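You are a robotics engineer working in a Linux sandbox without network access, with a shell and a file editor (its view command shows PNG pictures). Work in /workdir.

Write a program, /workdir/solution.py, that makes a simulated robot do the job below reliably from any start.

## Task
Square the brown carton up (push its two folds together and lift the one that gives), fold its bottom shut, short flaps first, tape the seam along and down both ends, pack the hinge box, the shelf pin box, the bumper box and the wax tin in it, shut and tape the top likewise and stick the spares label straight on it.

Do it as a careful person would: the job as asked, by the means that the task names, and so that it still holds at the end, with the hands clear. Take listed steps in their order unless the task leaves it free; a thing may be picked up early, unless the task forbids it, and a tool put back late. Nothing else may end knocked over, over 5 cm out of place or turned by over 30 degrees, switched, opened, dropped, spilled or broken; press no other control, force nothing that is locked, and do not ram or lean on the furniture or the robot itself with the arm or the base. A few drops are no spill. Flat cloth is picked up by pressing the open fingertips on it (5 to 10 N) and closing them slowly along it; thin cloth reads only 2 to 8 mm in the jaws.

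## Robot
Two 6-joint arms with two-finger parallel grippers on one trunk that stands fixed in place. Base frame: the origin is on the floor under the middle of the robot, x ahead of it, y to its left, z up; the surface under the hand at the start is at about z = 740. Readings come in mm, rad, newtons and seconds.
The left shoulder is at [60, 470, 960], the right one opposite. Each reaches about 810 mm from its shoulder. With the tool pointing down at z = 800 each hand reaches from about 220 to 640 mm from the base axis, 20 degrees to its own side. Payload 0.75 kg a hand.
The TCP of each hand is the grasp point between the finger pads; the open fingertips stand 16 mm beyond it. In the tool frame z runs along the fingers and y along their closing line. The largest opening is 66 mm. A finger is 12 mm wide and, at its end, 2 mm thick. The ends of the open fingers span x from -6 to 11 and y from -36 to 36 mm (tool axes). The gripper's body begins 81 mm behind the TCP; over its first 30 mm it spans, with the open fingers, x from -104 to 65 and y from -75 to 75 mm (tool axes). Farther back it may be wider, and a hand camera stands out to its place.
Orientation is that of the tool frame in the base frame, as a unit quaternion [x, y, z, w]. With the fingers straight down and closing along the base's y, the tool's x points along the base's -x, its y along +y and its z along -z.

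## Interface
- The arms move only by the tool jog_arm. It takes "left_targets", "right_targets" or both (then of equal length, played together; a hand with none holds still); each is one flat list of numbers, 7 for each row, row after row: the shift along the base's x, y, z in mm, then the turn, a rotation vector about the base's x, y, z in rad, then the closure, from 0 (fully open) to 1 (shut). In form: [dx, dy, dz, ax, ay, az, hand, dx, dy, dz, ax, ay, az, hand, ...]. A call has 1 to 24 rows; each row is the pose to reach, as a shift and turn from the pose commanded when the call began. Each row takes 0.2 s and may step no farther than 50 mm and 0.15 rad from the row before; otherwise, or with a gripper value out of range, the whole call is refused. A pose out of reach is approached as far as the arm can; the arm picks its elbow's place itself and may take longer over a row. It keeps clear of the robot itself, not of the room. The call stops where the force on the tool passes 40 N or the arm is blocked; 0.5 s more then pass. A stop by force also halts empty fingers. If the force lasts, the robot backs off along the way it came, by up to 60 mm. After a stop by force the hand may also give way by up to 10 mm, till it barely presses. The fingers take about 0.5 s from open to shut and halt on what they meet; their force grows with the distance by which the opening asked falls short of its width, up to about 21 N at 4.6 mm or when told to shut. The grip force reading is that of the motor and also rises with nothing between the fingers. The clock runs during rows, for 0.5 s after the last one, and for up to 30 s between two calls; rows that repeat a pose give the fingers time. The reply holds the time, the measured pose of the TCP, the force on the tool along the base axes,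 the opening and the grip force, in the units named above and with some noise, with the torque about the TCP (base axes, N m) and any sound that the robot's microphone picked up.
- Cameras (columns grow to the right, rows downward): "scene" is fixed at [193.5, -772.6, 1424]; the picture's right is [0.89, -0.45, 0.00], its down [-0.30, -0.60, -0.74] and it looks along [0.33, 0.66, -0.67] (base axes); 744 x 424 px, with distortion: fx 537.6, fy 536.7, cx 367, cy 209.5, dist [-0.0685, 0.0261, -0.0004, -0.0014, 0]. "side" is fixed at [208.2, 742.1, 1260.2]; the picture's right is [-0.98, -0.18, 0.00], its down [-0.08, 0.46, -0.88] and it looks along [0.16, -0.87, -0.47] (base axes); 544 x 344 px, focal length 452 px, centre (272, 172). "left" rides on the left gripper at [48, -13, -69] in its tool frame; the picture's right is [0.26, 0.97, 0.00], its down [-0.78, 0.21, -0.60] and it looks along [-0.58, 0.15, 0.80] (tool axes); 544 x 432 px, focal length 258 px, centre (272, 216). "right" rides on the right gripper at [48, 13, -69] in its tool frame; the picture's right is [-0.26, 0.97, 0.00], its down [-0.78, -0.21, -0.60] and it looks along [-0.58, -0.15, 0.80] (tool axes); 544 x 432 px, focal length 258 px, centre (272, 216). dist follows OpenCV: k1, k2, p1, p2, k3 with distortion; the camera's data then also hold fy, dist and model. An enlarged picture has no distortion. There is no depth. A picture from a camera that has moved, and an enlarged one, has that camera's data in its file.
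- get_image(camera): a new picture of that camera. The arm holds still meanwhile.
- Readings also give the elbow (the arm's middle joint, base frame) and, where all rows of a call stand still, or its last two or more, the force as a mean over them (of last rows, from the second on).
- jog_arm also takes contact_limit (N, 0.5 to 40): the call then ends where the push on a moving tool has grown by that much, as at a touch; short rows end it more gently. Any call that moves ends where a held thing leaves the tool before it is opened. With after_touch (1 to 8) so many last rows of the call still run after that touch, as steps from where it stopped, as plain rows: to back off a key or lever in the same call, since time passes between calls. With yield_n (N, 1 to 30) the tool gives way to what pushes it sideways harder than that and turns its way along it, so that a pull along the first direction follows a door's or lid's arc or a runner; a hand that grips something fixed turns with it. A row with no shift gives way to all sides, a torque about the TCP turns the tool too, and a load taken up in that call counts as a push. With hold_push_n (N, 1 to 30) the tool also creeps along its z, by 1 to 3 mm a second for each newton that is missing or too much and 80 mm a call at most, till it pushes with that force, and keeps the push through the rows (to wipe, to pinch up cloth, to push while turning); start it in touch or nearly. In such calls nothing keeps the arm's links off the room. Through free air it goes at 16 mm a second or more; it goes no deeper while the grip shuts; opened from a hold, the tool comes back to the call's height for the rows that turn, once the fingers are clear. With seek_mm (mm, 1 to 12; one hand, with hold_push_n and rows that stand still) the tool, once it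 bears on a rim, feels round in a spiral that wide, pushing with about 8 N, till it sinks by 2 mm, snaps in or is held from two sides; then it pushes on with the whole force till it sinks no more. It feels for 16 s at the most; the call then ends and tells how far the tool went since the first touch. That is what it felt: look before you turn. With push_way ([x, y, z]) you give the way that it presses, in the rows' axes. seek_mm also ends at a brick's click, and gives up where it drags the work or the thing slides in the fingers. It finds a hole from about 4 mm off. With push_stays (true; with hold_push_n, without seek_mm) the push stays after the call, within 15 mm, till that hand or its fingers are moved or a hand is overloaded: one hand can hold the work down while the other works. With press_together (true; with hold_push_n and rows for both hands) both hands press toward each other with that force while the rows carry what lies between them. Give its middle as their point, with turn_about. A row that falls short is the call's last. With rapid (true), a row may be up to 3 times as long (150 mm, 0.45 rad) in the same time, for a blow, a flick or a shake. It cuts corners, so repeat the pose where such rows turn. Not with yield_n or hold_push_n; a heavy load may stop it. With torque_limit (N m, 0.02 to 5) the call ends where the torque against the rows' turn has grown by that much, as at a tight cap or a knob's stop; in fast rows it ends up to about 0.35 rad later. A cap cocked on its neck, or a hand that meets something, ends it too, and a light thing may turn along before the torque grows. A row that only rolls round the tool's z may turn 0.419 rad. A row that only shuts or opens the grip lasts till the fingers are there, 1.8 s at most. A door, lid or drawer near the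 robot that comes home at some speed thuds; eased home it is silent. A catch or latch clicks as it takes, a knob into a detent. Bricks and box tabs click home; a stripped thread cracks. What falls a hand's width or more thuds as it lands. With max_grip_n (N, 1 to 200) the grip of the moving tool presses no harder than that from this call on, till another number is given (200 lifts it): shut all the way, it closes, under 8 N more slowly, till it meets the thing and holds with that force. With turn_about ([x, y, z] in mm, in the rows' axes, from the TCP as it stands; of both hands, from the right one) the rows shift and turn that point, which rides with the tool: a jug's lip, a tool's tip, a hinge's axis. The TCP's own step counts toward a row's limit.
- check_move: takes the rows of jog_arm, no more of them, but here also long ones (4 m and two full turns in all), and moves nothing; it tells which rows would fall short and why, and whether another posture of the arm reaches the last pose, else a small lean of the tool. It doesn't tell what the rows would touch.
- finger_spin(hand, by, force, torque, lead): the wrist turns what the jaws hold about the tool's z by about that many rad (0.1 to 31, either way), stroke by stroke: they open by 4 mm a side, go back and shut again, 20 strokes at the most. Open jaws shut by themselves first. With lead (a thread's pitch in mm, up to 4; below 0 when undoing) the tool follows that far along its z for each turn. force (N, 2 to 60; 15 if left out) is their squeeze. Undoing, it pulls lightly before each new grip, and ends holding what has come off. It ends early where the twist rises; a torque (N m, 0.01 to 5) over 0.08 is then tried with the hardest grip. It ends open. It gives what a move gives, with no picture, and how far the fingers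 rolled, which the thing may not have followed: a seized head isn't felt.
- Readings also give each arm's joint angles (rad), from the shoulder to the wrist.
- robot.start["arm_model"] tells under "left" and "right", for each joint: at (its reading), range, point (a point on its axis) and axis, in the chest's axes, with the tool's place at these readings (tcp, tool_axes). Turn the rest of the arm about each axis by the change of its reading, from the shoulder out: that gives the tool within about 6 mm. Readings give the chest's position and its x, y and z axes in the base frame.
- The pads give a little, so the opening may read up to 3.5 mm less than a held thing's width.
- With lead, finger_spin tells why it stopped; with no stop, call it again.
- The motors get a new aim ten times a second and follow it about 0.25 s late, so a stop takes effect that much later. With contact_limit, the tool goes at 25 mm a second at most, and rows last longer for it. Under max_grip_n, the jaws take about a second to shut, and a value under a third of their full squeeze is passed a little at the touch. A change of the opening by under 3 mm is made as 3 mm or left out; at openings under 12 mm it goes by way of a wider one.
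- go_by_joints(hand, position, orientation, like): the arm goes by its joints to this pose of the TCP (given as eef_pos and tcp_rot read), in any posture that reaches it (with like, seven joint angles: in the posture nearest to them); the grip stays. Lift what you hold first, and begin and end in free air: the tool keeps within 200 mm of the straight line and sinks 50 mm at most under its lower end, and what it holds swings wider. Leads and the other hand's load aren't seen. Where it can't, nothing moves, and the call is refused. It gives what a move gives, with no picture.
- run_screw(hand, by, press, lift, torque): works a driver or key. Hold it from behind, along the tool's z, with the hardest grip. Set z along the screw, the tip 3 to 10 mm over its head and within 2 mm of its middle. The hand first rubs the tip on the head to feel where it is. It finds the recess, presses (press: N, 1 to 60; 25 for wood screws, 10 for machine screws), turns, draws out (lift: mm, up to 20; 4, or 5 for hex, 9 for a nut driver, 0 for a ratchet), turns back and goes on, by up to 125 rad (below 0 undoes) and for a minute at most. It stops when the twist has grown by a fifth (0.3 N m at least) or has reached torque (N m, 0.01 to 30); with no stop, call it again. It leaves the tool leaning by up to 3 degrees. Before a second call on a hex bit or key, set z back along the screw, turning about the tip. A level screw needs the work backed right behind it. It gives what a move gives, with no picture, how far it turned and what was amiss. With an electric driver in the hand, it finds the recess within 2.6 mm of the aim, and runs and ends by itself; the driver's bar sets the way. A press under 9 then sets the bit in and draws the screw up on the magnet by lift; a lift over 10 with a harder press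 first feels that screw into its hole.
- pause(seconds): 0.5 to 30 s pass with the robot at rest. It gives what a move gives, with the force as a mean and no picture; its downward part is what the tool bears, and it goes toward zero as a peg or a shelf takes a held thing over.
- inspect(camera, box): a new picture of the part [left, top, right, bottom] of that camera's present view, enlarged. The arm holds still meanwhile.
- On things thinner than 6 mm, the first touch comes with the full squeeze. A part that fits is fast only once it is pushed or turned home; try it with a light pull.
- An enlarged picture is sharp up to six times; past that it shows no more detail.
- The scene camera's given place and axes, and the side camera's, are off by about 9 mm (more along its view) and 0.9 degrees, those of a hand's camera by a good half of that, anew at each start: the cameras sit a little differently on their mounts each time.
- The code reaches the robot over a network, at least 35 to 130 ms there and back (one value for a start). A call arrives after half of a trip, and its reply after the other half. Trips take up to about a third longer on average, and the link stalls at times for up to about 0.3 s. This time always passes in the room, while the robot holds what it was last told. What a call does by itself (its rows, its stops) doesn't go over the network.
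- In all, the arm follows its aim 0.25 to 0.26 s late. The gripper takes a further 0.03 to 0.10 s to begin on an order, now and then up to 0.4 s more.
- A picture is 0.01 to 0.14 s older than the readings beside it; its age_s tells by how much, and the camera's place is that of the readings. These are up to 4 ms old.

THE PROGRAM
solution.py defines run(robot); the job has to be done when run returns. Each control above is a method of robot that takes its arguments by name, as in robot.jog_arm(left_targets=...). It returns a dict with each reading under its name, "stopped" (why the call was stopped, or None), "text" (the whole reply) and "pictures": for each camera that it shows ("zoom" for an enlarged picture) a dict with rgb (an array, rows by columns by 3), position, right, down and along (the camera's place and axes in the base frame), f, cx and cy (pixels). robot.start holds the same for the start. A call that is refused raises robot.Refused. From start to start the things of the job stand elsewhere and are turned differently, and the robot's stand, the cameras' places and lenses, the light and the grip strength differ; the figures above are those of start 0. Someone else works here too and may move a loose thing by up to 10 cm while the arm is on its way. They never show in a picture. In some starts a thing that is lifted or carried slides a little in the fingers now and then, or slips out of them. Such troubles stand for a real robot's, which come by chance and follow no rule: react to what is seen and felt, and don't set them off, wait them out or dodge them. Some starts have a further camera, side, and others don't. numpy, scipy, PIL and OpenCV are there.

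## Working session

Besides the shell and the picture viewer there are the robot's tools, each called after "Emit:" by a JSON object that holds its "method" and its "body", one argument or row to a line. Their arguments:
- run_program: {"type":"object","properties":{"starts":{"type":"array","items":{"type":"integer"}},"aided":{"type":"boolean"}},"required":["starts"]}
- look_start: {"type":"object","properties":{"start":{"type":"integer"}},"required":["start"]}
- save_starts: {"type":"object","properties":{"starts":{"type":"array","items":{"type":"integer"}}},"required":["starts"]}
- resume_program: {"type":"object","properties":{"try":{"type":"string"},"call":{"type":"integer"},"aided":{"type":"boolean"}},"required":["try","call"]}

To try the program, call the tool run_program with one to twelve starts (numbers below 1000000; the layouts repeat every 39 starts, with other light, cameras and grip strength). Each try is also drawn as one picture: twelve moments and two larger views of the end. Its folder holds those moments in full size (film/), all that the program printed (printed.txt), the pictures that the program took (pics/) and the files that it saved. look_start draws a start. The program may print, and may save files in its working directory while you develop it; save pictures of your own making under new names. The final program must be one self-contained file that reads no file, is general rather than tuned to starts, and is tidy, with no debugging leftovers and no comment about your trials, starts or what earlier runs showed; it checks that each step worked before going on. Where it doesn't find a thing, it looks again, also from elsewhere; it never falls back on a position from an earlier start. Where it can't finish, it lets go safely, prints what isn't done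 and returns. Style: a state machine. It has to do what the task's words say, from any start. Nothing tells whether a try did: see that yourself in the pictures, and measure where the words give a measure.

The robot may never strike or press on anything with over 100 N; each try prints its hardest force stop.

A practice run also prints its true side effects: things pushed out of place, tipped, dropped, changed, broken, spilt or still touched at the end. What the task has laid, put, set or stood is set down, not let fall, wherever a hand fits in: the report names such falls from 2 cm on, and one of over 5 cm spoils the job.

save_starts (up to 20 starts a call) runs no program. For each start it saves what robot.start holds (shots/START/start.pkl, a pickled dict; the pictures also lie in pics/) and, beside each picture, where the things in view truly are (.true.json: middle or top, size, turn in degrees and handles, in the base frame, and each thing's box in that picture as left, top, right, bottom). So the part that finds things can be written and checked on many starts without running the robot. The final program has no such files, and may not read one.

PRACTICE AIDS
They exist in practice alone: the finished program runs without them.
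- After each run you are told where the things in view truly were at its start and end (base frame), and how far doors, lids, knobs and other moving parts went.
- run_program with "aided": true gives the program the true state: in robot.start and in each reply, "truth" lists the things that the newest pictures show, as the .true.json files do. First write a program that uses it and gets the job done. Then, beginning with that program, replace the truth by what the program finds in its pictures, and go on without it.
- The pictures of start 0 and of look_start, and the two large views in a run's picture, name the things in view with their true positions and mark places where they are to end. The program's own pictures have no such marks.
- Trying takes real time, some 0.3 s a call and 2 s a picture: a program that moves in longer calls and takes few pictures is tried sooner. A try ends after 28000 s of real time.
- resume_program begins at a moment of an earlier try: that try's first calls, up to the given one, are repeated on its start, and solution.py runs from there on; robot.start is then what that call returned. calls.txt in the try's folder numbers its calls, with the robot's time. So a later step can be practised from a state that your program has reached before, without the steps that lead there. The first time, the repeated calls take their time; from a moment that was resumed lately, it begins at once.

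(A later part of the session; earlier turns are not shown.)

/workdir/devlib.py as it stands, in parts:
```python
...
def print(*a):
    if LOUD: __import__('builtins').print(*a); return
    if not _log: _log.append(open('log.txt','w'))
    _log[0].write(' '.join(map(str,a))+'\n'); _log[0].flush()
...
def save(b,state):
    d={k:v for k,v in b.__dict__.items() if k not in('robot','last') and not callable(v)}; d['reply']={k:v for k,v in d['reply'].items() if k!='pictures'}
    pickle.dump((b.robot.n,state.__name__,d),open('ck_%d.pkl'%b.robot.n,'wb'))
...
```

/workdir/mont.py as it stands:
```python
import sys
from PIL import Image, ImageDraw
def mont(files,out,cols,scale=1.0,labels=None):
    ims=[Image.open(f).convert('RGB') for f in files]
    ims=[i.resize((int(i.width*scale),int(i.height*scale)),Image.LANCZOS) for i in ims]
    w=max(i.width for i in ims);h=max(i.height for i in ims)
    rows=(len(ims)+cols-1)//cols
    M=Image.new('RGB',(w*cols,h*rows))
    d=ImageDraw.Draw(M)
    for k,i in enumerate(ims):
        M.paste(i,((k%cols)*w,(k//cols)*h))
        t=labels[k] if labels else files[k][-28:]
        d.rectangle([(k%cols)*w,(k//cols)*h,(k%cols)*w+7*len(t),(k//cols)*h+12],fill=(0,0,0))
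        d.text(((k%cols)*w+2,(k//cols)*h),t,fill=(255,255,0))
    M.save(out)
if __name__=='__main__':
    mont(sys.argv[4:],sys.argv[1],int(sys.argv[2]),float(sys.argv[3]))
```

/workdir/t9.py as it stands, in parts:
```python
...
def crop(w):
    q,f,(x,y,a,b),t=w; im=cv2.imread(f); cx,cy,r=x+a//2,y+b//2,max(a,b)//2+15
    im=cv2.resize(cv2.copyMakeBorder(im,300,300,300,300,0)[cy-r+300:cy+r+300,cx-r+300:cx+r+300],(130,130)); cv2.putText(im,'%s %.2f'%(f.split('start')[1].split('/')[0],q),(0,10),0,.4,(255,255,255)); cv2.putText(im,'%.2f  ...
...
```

View /workdir/v/a.png

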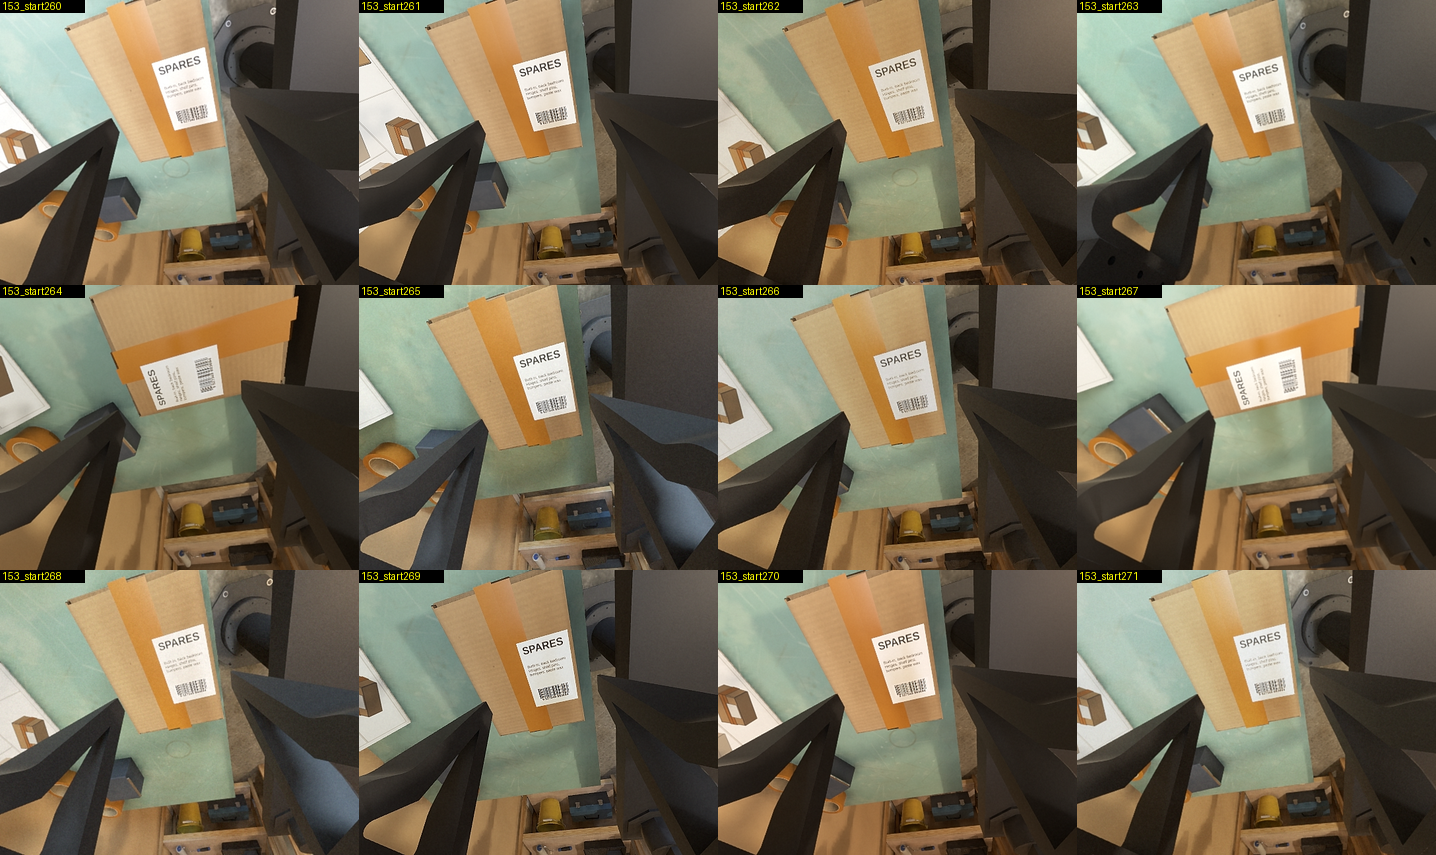

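View /workdir/v/b.png

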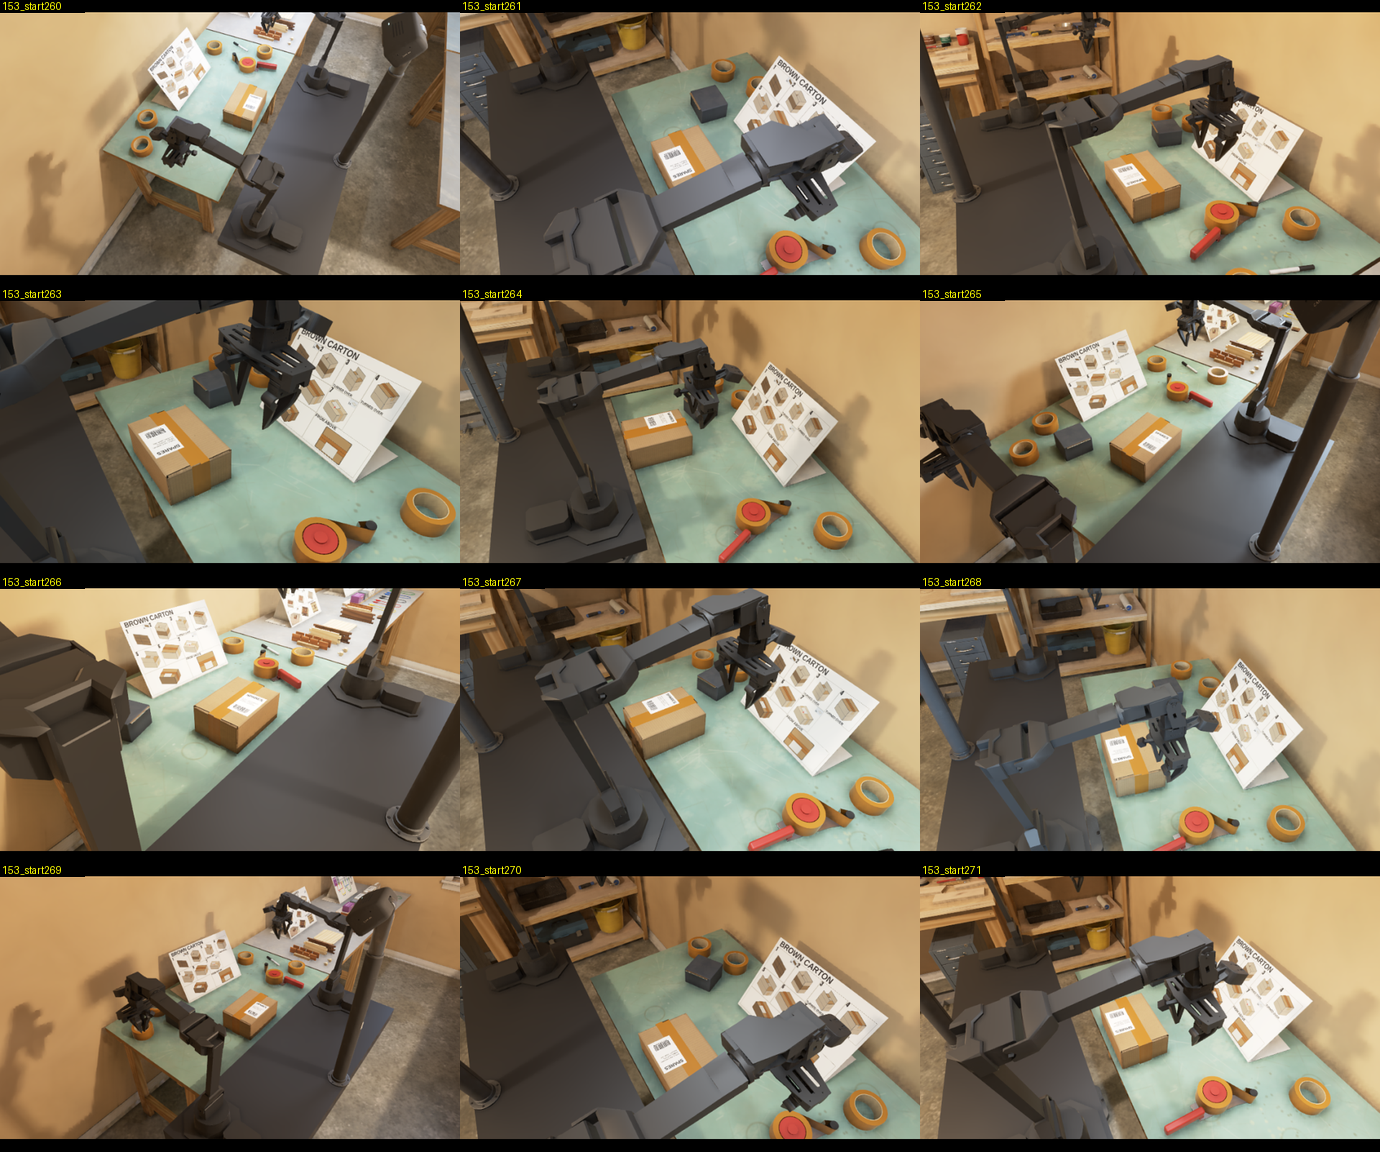

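View /workdir/runs/153_start265/film.png

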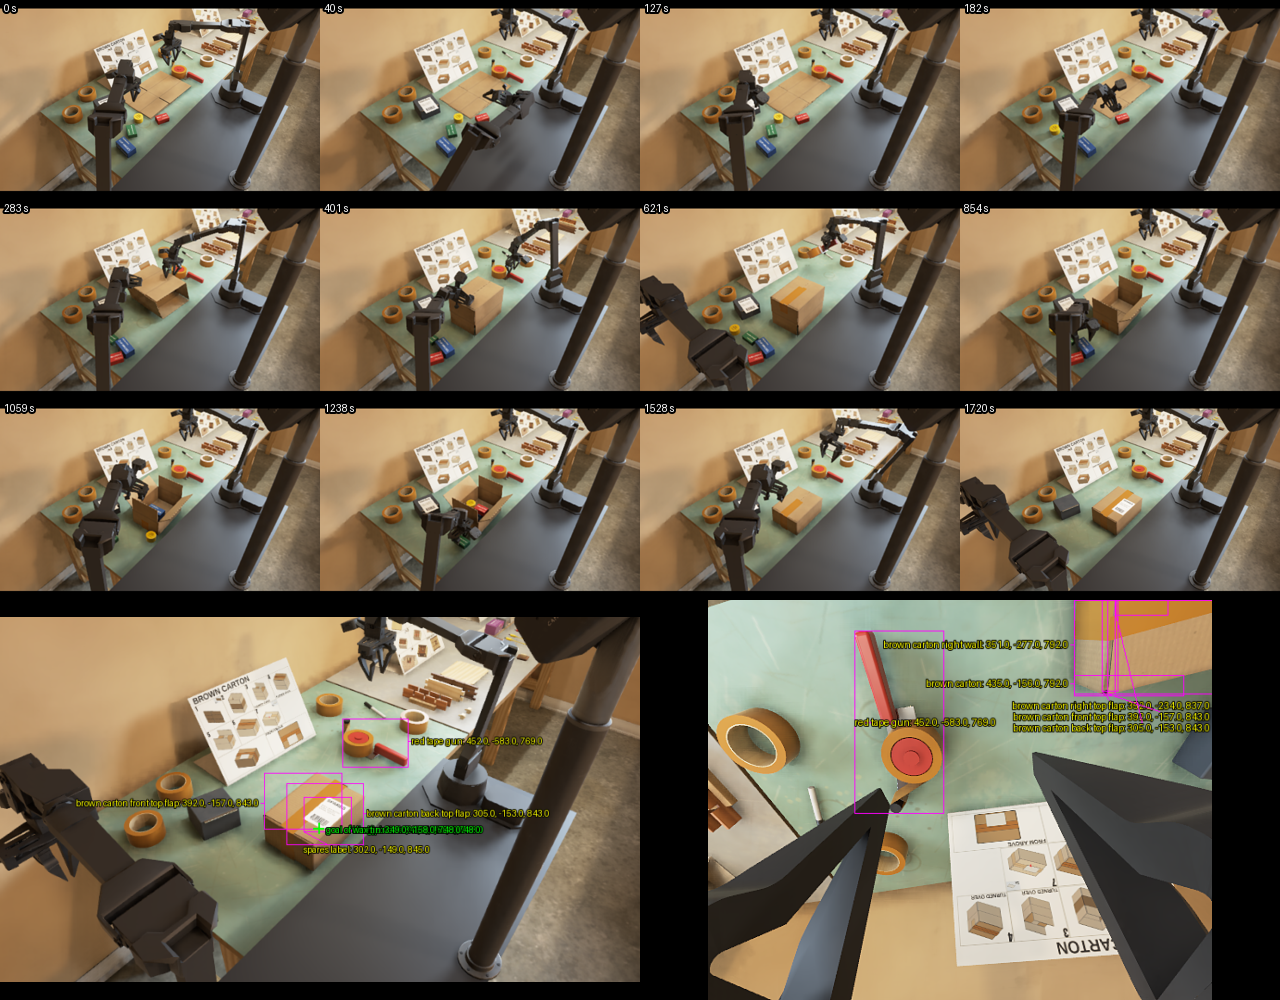

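```bash
cd /workdir; grep -n -i -E "truth|open\(|pickle|imwrite|\.save|debug|todo|fixme|trial|earlier run|start [0-9]|aided|import " solution.py; echo ---; grep -n "print(" solution.py; echo ---; awk 'length>120' solution.py | wc -l; python3 -m pyflakes solution.py 2>&1 | head; echo ---; cat src/z_job.py
```

```text
16:import copy
17:import itertools
18:from collections import Counter, namedtuple
19:from contextlib import suppress
21:import cv2
22:import numpy as np
23:from scipy.spatial.transform import Rotation
648:                for trial in (x + step, x - step):
649:                    if (value := score(trial)) > best:
650:                        x, best = trial, value
---
2529:            print(f"{state.__name__}: {failure}")
2632:        print(f"The carton is packed, taped and labelled; the label is {abs(skew):.0f} degrees off the seam.")
2648:        print("Not done:", ", ".join(step for step in done if not done[step]))
---
90
python3.13: No module named pyflakes
---


# --------------------------------------------------------------------- the job

class Job(Labelling):
    """The state machine. A state does one step and returns the next state; most return to `assess`."""

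    MOST_STEPS, MOST_FAILURES = 200, 6

    def work(self):
        state = self.calibrate
        for _ in range(self.MOST_STEPS):
            state = self.step(state)
            if state is None:
                return
            if max(self.failures.values(), default=0) >= self.MOST_FAILURES:
                break
        self.give_up()

    def step(self, state):
        """Run a state. Whatever goes wrong in it, a refused call included, leads to `recover`."""
        try:
            return state()
        except Exception as failure:
            print(f"{state.__name__}: {failure}")
            self.failures[state.__name__] += 1
            self.progress, self.cramped = None, isinstance(failure, Cramped)
            return self.recover

    def assess(self):
        """Go on with the step that the carton needs. If that is the one just done, it has not worked."""
        state = self.needed()
        progress = state.__name__, len(self.packed), self.carton.across
        if progress == self.progress:
            self.failures[state.__name__] += 1
        elif progress not in self.reached:
            self.failures.clear()
        self.progress = progress
        self.reached.add(progress)
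        return state

    def needed(self):
        carton = self.carton
        if self.bench is None:
            return self.lay_out
        if self.flat.place is not None:
            return self.clear
        if self.label.stuck:
            return self.finish
        if self.gun.astray and self.failures["fetch_gun"] < 4:
            return self.fetch_gun
        views = self.see_carton()
        if self.sealed:
            return self.fetch_label
        if carton.lying:
            if carton.floored or carton.shear > 84 - self.failures["square"]:
                return self.stand
            return self.see_goods if self.failures["square"] else self.square
        if carton.across:
            return self.spin
        slack = (5, 5, 2) if self.cramped else (16, 16, 6)
        if (np.abs(carton.place - (*self.station, 0)) > slack).any() and self.failures["shift"] < 2:
            return self.shift
        self.failures["shift"], self.cramped = 0, False
        if carton.floored and self.unpacked():
            return self.flare if carton.long.max() > -30 else self.pack
        if carton.long.min() < 78:
            return self.fold_short if carton.short.min() < 85 else self.fold_long
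        self.tape = carton.taped(views) | (carton.credit >= 1)
        if not self.tape[:9].all():
            return self.hold_seam
        if not self.tape.all():
            return self.spin
        self.sealed = carton.floored
        return self.fetch_label if self.sealed else self.roll

    def recover(self):
        """After a failure: put down what the hands still hold, take them out of the work, and go on from what is to be seen."""
        if self.views or self.table is None:
            return self.calibrate
        if self.label.hold is not None:
            self.withdraw(RIGHT)
            return self.stick_label
        if self.gun.hold is not None or self.carrying:
            hand, thing, hold = self.carrying[:3] if self.carrying else (RIGHT, self.gun, self.gun.hand())
            self.grip({hand: 1}, max_grip_n=16 if self.carrying else 200)
            self.wait(1)
            if self.has(hand, thing) if self.carrying else self.has_gun():
                self.withdraw(hand)
                return self.put_back if self.carrying else self.return_gun
            p, R = held(self.pose(hand), inverse(hold))
            self.arms[hand].unload()
            self.gun.astray |= thing is self.gun
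            self.lost, thing.place, self.gun.hold, self.carrying = thing, vec(*p[:2], heading(R[:, 0])), None, None
        for h, arm in self.arms.items():
            if arm.grip == 1 and self.opening(h) > 1.5:
                self.grip({h: closure(self.opening(h) + 25)}, max_grip_n=200)
            arm.unload()
            self.withdraw(h)
        for h in (*HANDS, LEFT):
            with suppress(Failure):
                self.park(h)
        return self.seek if self.lost else self.assess

    def seek(self):
        """Find the thing that has been moved or has slipped, and see whether it has tipped over."""
        thing = self.lost
        if self.carton.place is not None:
            with suppress(Failure):
                self.see_carton()
        self.find(thing)
        if thing in self.goods and self.carton.floored and (np.abs(thing.place - self.carton.place)[:2] < (85, 120)).all():
            self.stow(thing)
        elif thing in (self.gun, *self.goods) and (rest := self.see_rest(thing)):
            self.failures["topple"] += self.rest is not None
            self.gun.astray |= thing is self.gun
            if self.failures["topple"] < 4:
                self.rest = rest
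                return self.topple
        self.lost = self.rest = None
        return self.assess

    def finish(self):
        """Make sure that the label lies on the carton, and take the hands away."""
        self.make_way(RIGHT)
        skew = self.label_skew()
        self.park(RIGHT)
        print(f"The carton is packed, taped and labelled; the label is {abs(skew):.0f} degrees off the seam.")

    def give_up(self):
        """Put down what can be put down, take the hands away, and say what is left."""
        def park():
            self.park(*HANDS)

        if (state := self.step(self.recover)) in (self.return_gun, self.put_back):
            self.step(state)
        self.step(park)
        carton = self.carton
        done = {"squaring the carton up": carton.place is not None and carton.shear > 79,
                "shutting and taping the bottom": carton.floored or self.tape.all(),
                **{f"packing the {good.name}": good in self.packed for good in self.goods},
                "shutting and taping the top": self.sealed,
                "sticking the label on": False}
        print("Not done:", ", ".join(step for step in done if not done[step]))


def run(robot):
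    Job(robot).work()
```

```bash
cd /workdir; grep -n "#" solution.py | cut -c1-170
```

```text
43:# ------------------------------------------------------------------ geometry
146:# ---------------------------------------------------------------------- arms
165:        self.errors = np.zeros(18)  # joint offsets, base shift and tilt, camera shift and tilt
170:        self.carried = np.zeros((0, 3))  # points on what the hand holds
418:# ------------------------------------------------------------------ pictures
438:SHADES = (  # colour, and the mean and spread of warmth and of distance from green, against the table's
498:        r = r + np.interp(r, np.log((250, 258)), (0, 0.1)).astype(np.float32)  # red at the top of its range is brighter than it reads
510:            pale = bright * np.clip((tones[..., :2] - (0.06, 0.05)) / (0.08, 0.04), 0, 1).prod(2)  # card in full light
516:            glare = (self.rgb >= (250, 225, 0)).all(2) & ("white" in maybe)  # it hides a colour as white print does
546:# --------------------------------------------------------------- calibration
632:# ------------------------------------------------------------ finding things
701:# --------------------------------------------------------------------- world
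865:            self.place[2] = wrap(self.place[2] - 4, 90) + 4  # its outline is square
872:    HEIGHT = 75.0  # on the feeder
877:        self.hold = None  # the pose of the holding hand in its frame
911:    RED = {False: [HANDLE, drum(*ROLL, 36.5, (54,))],  # upturned, its plate hides most of the hub
914:    HOLD, HANGING = vec(-58, -18, 17, 49), vec(-139, -18, 21, 90)  # for taping, and for turning it over
915:    PIVOT = vec(7, 0, 11)  # the point of the tool frame about which it swings in the jaws
921:        self.home, self.astray = None, False  # astray: the robot has left it elsewhere than at its home
922:        self.hold = None  # while it is held: where the jaws are on it, and how far it has swung down in them
985:        self.lying, self.floored = True, False  # floored: the other end is shut
986:        self.shear = 90.0  # the angle between the walls
987:        self.short, self.long = np.zeros(2), np.zeros(2)  # left and right; far and near
988:        self.credit = np.zeros(len(self.PIECES))  # from 1 on, a piece counts as taped even if it does not look so
1063:        if self.long[0] < 70:  # while it is open, the near flap shows only its edge or reaches out beyond the table
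1065:        for i in np.flatnonzero(self.short > 60) if self.long[0] < 30 else ():  # do the flaps that were bent in stay there?
1095:# ------------------------------------------------------- moving among things
1105:        self.rest = None  # how a thing stands that has tipped over
1121:        nominal = np.array([p + HAND_BODY @ R.T for p, R, *_ in map(arm.chain, Q)])  # the robot guards its trunk by these
1225:# ------------------------------------------------------------ getting ready
1230:    SURVEY = {  # postures that show the table from many sides
1251:        self.former = None  # the carton as it was before it was turned
1253:        self.carrying = None  # the hand, the good, the hold, and where the good was taken
1254:        self.cramped = False  # whether a step has just failed for want of room
1255:        self.lost = None  # a thing that is not where it should be
1256:        self.bench = self.station = None  # where the carton is squared up, and where it stands to be shut
1392:    # Moving the goods
1576:# ------------------------------------------- squaring the carton, turning it
1705:        flat, spread = self.flat, 15000.0  # the square of the radius at which the table's friction acts
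1817:        clear = [plan.lifter(a, 0, up) for a, up in zip(range(127, 80, -7), range(6, 20, 2))]  # so as not to drag the walls back
1973:# ------------------------------------------------------ folding the flaps shut
1983:        reach = np.interp(angle, (45, 105), (75, 50))  # a hard push, near the crease, would buckle the open tube
2031:        if angle < 0:  # under the edge of a flap that leans out
2095:        for opening in (28, 46, 66):  # one finger keeps its flap down while the other passes over the seam
2104:# --------------------------------------------------------------------- taping
2109:    GUN_WAYS = tuple(itertools.product((0, 4, -4, 8, -8), (0, 8, 16, 24)))  # how far the hand is twisted and leans back
2242:            carton.credit[list(wall)] += 0.35 + 0.7 * rips / len(wall)  # on a wall in the shade, the sound tells more than the look
2281:# --------------------------------------------------------------------- packing
2286:    STACK = ((15, 0), (50, 40), (-23, 40), (-20, 70))  # for each good: its x in the carton, and its height over the floor
2380:# ------------------------------------------------------------------- labelling
2385:    SPOTS = (50, 30, 70, 10, 90)  # how far past the middle of the flap the label's far end may lie
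2507:# --------------------------------------------------------------------- the job
```

```bash
cd /workdir; cat > crop_ends.py <<'E'
import glob, json, sys, numpy as np
from PIL import Image, ImageDraw
tiles=[]
for r in sorted(glob.glob('runs/153_start*')):
    f=sorted(glob.glob(r+'/film/*.png'))[-1]
    im=Image.open(f).convert('RGB')
    tiles.append((r[-3:],im))
    print(r,im.size,[p.split('/')[-1] for p in sorted(glob.glob(r+'/pics/*.png'))[-8:]])
E
python3 crop_ends.py; grep -n "def taped" -A32 solution.py; grep -n "PIECES" solution.py | head
```

```text
runs/153_start260 (640, 400) ['702_right.png', '704_right.png', '709_right.png', '714_left.png', '715_right.png', '719_left.png', '733_right.png', '756_right.png']
runs/153_start261 (640, 400) ['722_right.png', '724_right.png', '729_right.png', '734_left.png', '735_right.png', '739_left.png', '756_right.png', '781_right.png']
runs/153_start262 (640, 400) ['819_right.png', '821_right.png', '826_right.png', '831_left.png', '832_right.png', '835_left.png', '851_right.png', '876_right.png']
runs/153_start263 (640, 400) ['792_right.png', '794_right.png', '799_right.png', '805_left.png', '806_right.png', '809_left.png', '824_right.png', '848_right.png']
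runs/153_start264 (640, 400) ['735_left.png', '736_right.png', '739_left.png', '746_left.png', '747_right.png', '750_left.png', '765_right.png', '790_right.png']
runs/153_start265 (640, 400) ['892_right.png', '896_right.png', '901_right.png', '906_left.png', '907_right.png', '910_left.png', '926_right.png', '951_right.png']
runs/153_start266 (640, 400) ['708_right.png', '710_right.png', '715_right.png', '719_left.png', '720_right.png', '723_left.png', '737_right.png', '761_right.png']
runs/153_start267 (640, 400) ['804_left.png', '805_right.png', '808_left.png', '816_left.png', '817_right.png', '820_left.png', '835_right.png', '860_right.png']
runs/153_start268 (640, 400) ['779_right.png', '781_right.png', '786_right.png', '791_left.png', '792_right.png', '796_left.png', '810_right.png', '834_right.png']
runs/153_start269 (640, 400) ['731_right.png', '734_right.png', '739_right.png', '744_left.png', '745_right.png', '749_left.png', '762_right.png', '785_right.png']
runs/153_start270 (640, 400) ['779_right.png', '782_right.png', '787_right.png', '793_left.png', '794_right.png', '797_left.png', '815_right.png', '840_right.png']
runs/153_start271 (640, 400) ['731_right.png', '733_right.png', '738_right.png', '743_left.png', '744_right.png', '748_left.png', '764_right.png', '788_right.png']
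1025:    def taped(self, views, end=1):
1026-        """For each piece of the tape's way over an end, from the right wall over the seam to the left wall:
1027-        whether it looks warmer than the card on both sides of it."""
1028-        axes, marks = self.pose()[1], np.zeros(len(self.PIECES), bool)
1029-        for view in views:
1030-            warmth, shown = view.tones()[..., 0], (~view.hidden).astype(np.float32)
1031-            for i, (y, z) in enumerate(self.PIECES):
1032-                normal, along = (np.sign(y) * axes[:, 1], axes[:, 2]) if z else (end * axes[:, 2], axes[:, 1])
1033-                patch = self.point(0, y, end * (52.5 + z)) + corners((-12, 12), (-3, 3)) @ [axes[:, 0], along]
1034-                patches = [[patch + x * axes[:, 0]] for x in (0, -45, 45)]
1035-                areas = [view.total(solids, shown) for solids in patches]
1036-                if unit(view.at - patch[0]) @ normal > 0.3 and min(areas[0], max(areas[1:])) > 8:
1037-                    middle, *sides = (view.total(solids, warmth * shown) / area for solids, area in zip(patches, areas) if area > 8)
1038-                    marks[i] |= middle - np.mean(sides) > 0.11 and middle - max(sides) > 0.05
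1039-        return marks
1040-
1041-    def refit(self, views, table):
1042-        """Take over the state near the known one that these views show best.
1043-
1044-        Returns how well it accounts for all the card that they show, up to 1."""
1045-        def shape(*values, short=None):
1046-            values = np.clip(values, *limits)
1047-            return [box.points() for box in self.boxes(values[:3], values[3], [*values[4:], *(self.short if short is None else short)])]
1048-
1049-        def cover(solids):
1050-            return sum(view.total(solids, image) for view, image in zip(views, images))
1051-
1052-        images = [view.evidence(*self.COLOURS) * view.paint([table.top]) for view in views]
1053-        squaring = self.lying and not self.floored
1054-        limits = ((0, -999, self.place[2] - 40, 2 if squaring else 70, -75, -75), (999, 999, self.place[2] + 40, 112, 90, 90))
1055-        starts = [(*(self.place + shift), shear, *self.long) for shift in corners(*[(0, -40, 40, -80, 80)] * 2, (0,))
1056-                  for shear in (self.shear, *[15, 50, 85] * squaring)]
1057-        starts += [(*self.place, self.shear, angle, angle) for angle in (-45, 0, 50) if not self.lying]
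980:    PIECES = ([(-124, z) for z in (-41, -26, -11)] + [(y, 0) for y in range(-110, 111, 20)]
988:        self.credit = np.zeros(len(self.PIECES))  # from 1 on, a piece counts as taped even if it does not look so
1028:        axes, marks = self.pose()[1], np.zeros(len(self.PIECES), bool)
1031:            for i, (y, z) in enumerate(self.PIECES):
1250:        self.tape = np.zeros(len(Carton.PIECES), bool)
2219:                spot = spot_of(*Carton.PIECES[piece], shift, swing)
2229:        bare = {i: piece for i, piece in enumerate(Carton.PIECES[:10]) if not self.tape[i]}
```

```bash
cd /workdir; cat > crop_ends.py <<'E'
import glob, numpy as np
from PIL import Image, ImageDraw
# carton centres in the montage of last frames (scale 0.72, 3 columns of 460x288)
C={260:(245,105),261:(685,158),262:(1142,187),263:(180,455),264:(657,438),265:(1145,448),266:(236,715),267:(664,723),268:(1133,758),269:(250,1018),270:(680,1048),271:(1133,1030)}
W=Image.new('RGB',(4*380,3*330))
for k,r in enumerate(sorted(glob.glob('runs/153_start*'))):
    n=int(r[-3:]); im=Image.open(sorted(glob.glob(r+'/film/*.png'))[-1]).convert('RGB')
    x,y=(C[n][0]-460*(k%3))/0.72,(C[n][1]-288*(k//3))/0.72
    t=im.crop((int(x-86),int(y-75),int(x+86),int(y+75))).resize((380,330),Image.LANCZOS)
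    ImageDraw.Draw(t).text((4,4),str(n),fill=(255,255,0))
    W.paste(t,(380*(k%4),330*(k//4)))
W.save('v/c.png')
from mont import mont
fs=[]
for r in sorted(glob.glob('runs/153_start*'))[:3]:
    fs+=sorted(glob.glob(r+'/pics/*.png'))[-12:-4]
mont(fs,'v/d.png',6,0.47,[f.split('/')[1][-3:]+' '+f.split('/')[-1] for f in fs])
E
python3 crop_ends.py
```

```text
(no output)
```

View /workdir/v/c.png

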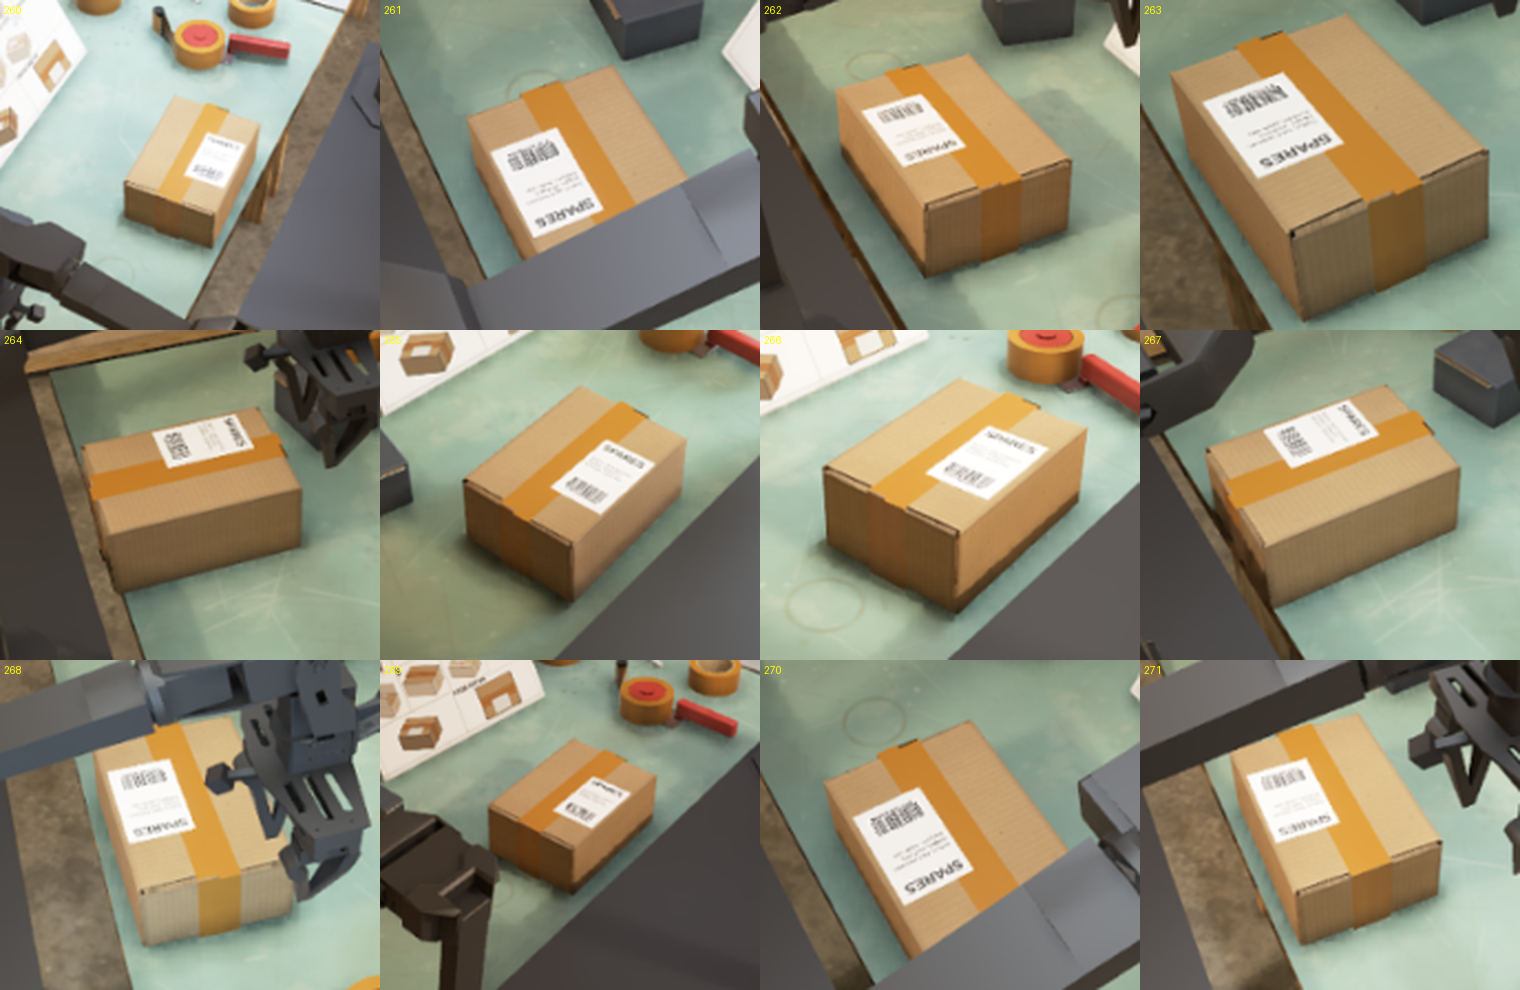

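View /workdir/v/d.png

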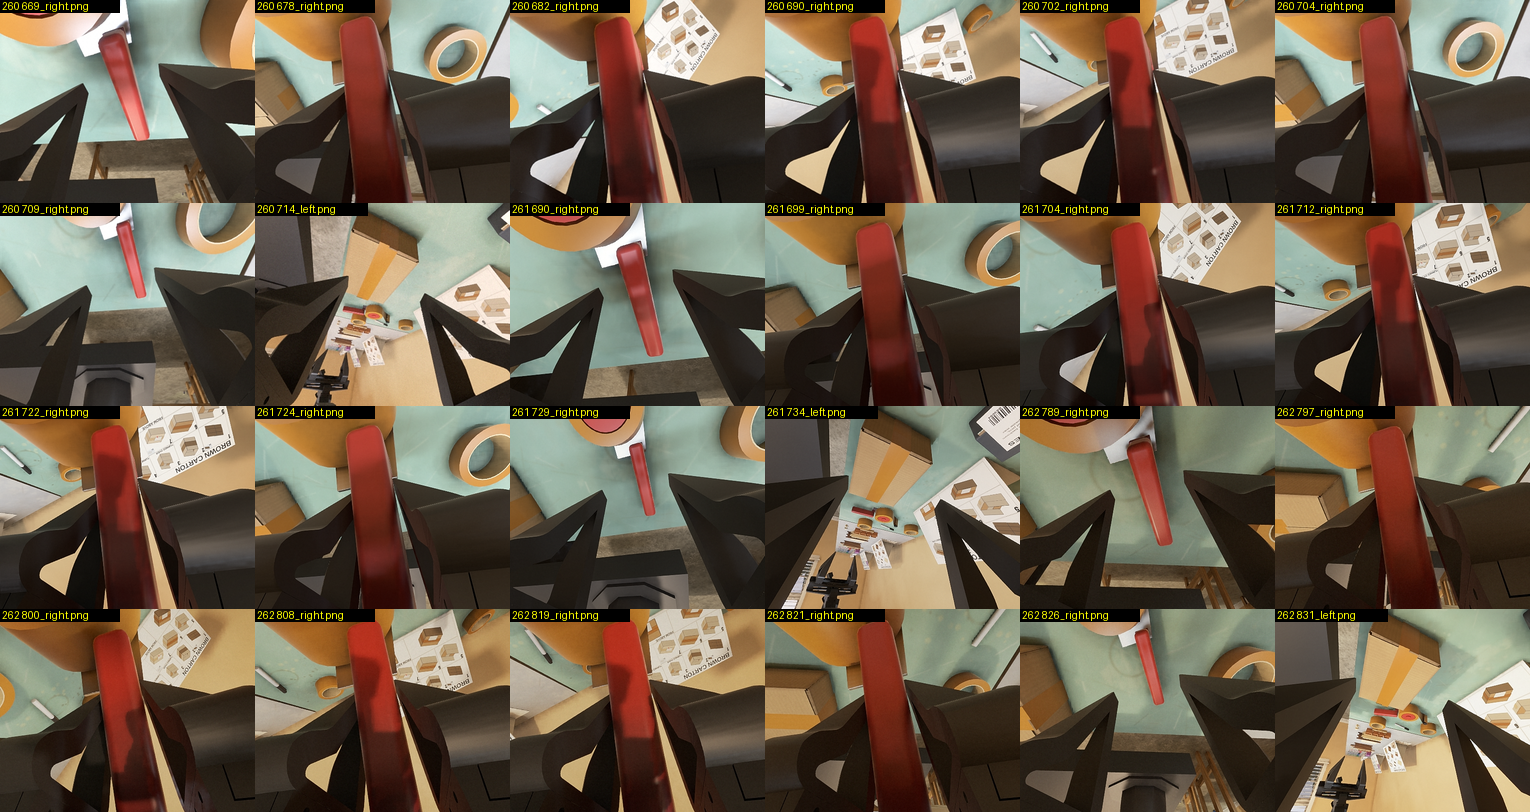

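```bash
cd /workdir; rm -f crop_ends.py; cmp solution.py runs/153_start271/solution.py && echo "final = the version that ran"; cat runs/153_start*/printed.txt | sed 's/in row [0-9]*//' | cut -c1-80 | sort | uniq -c
```

```text
final = the version that ran
     10 The carton is packed, taped and labelled; the label is 0 degrees off the seam.
      2 The carton is packed, taped and labelled; the label is 1 degrees off the seam.
      2 crack: the carton does not open
      2 fetch_gun: stopped  (right hand): the held thing left the tool; the commanded po
      3 pack: stopped  (right hand): the held thing left the tool; the commanded pose is
      1 pack: the wax tin has been moved
      1 relay: stopped  (left hand): the held thing left the tool; the commanded pose is
      1 relay: the hinge box has been moved
      1 relay: the left hand meets something
```

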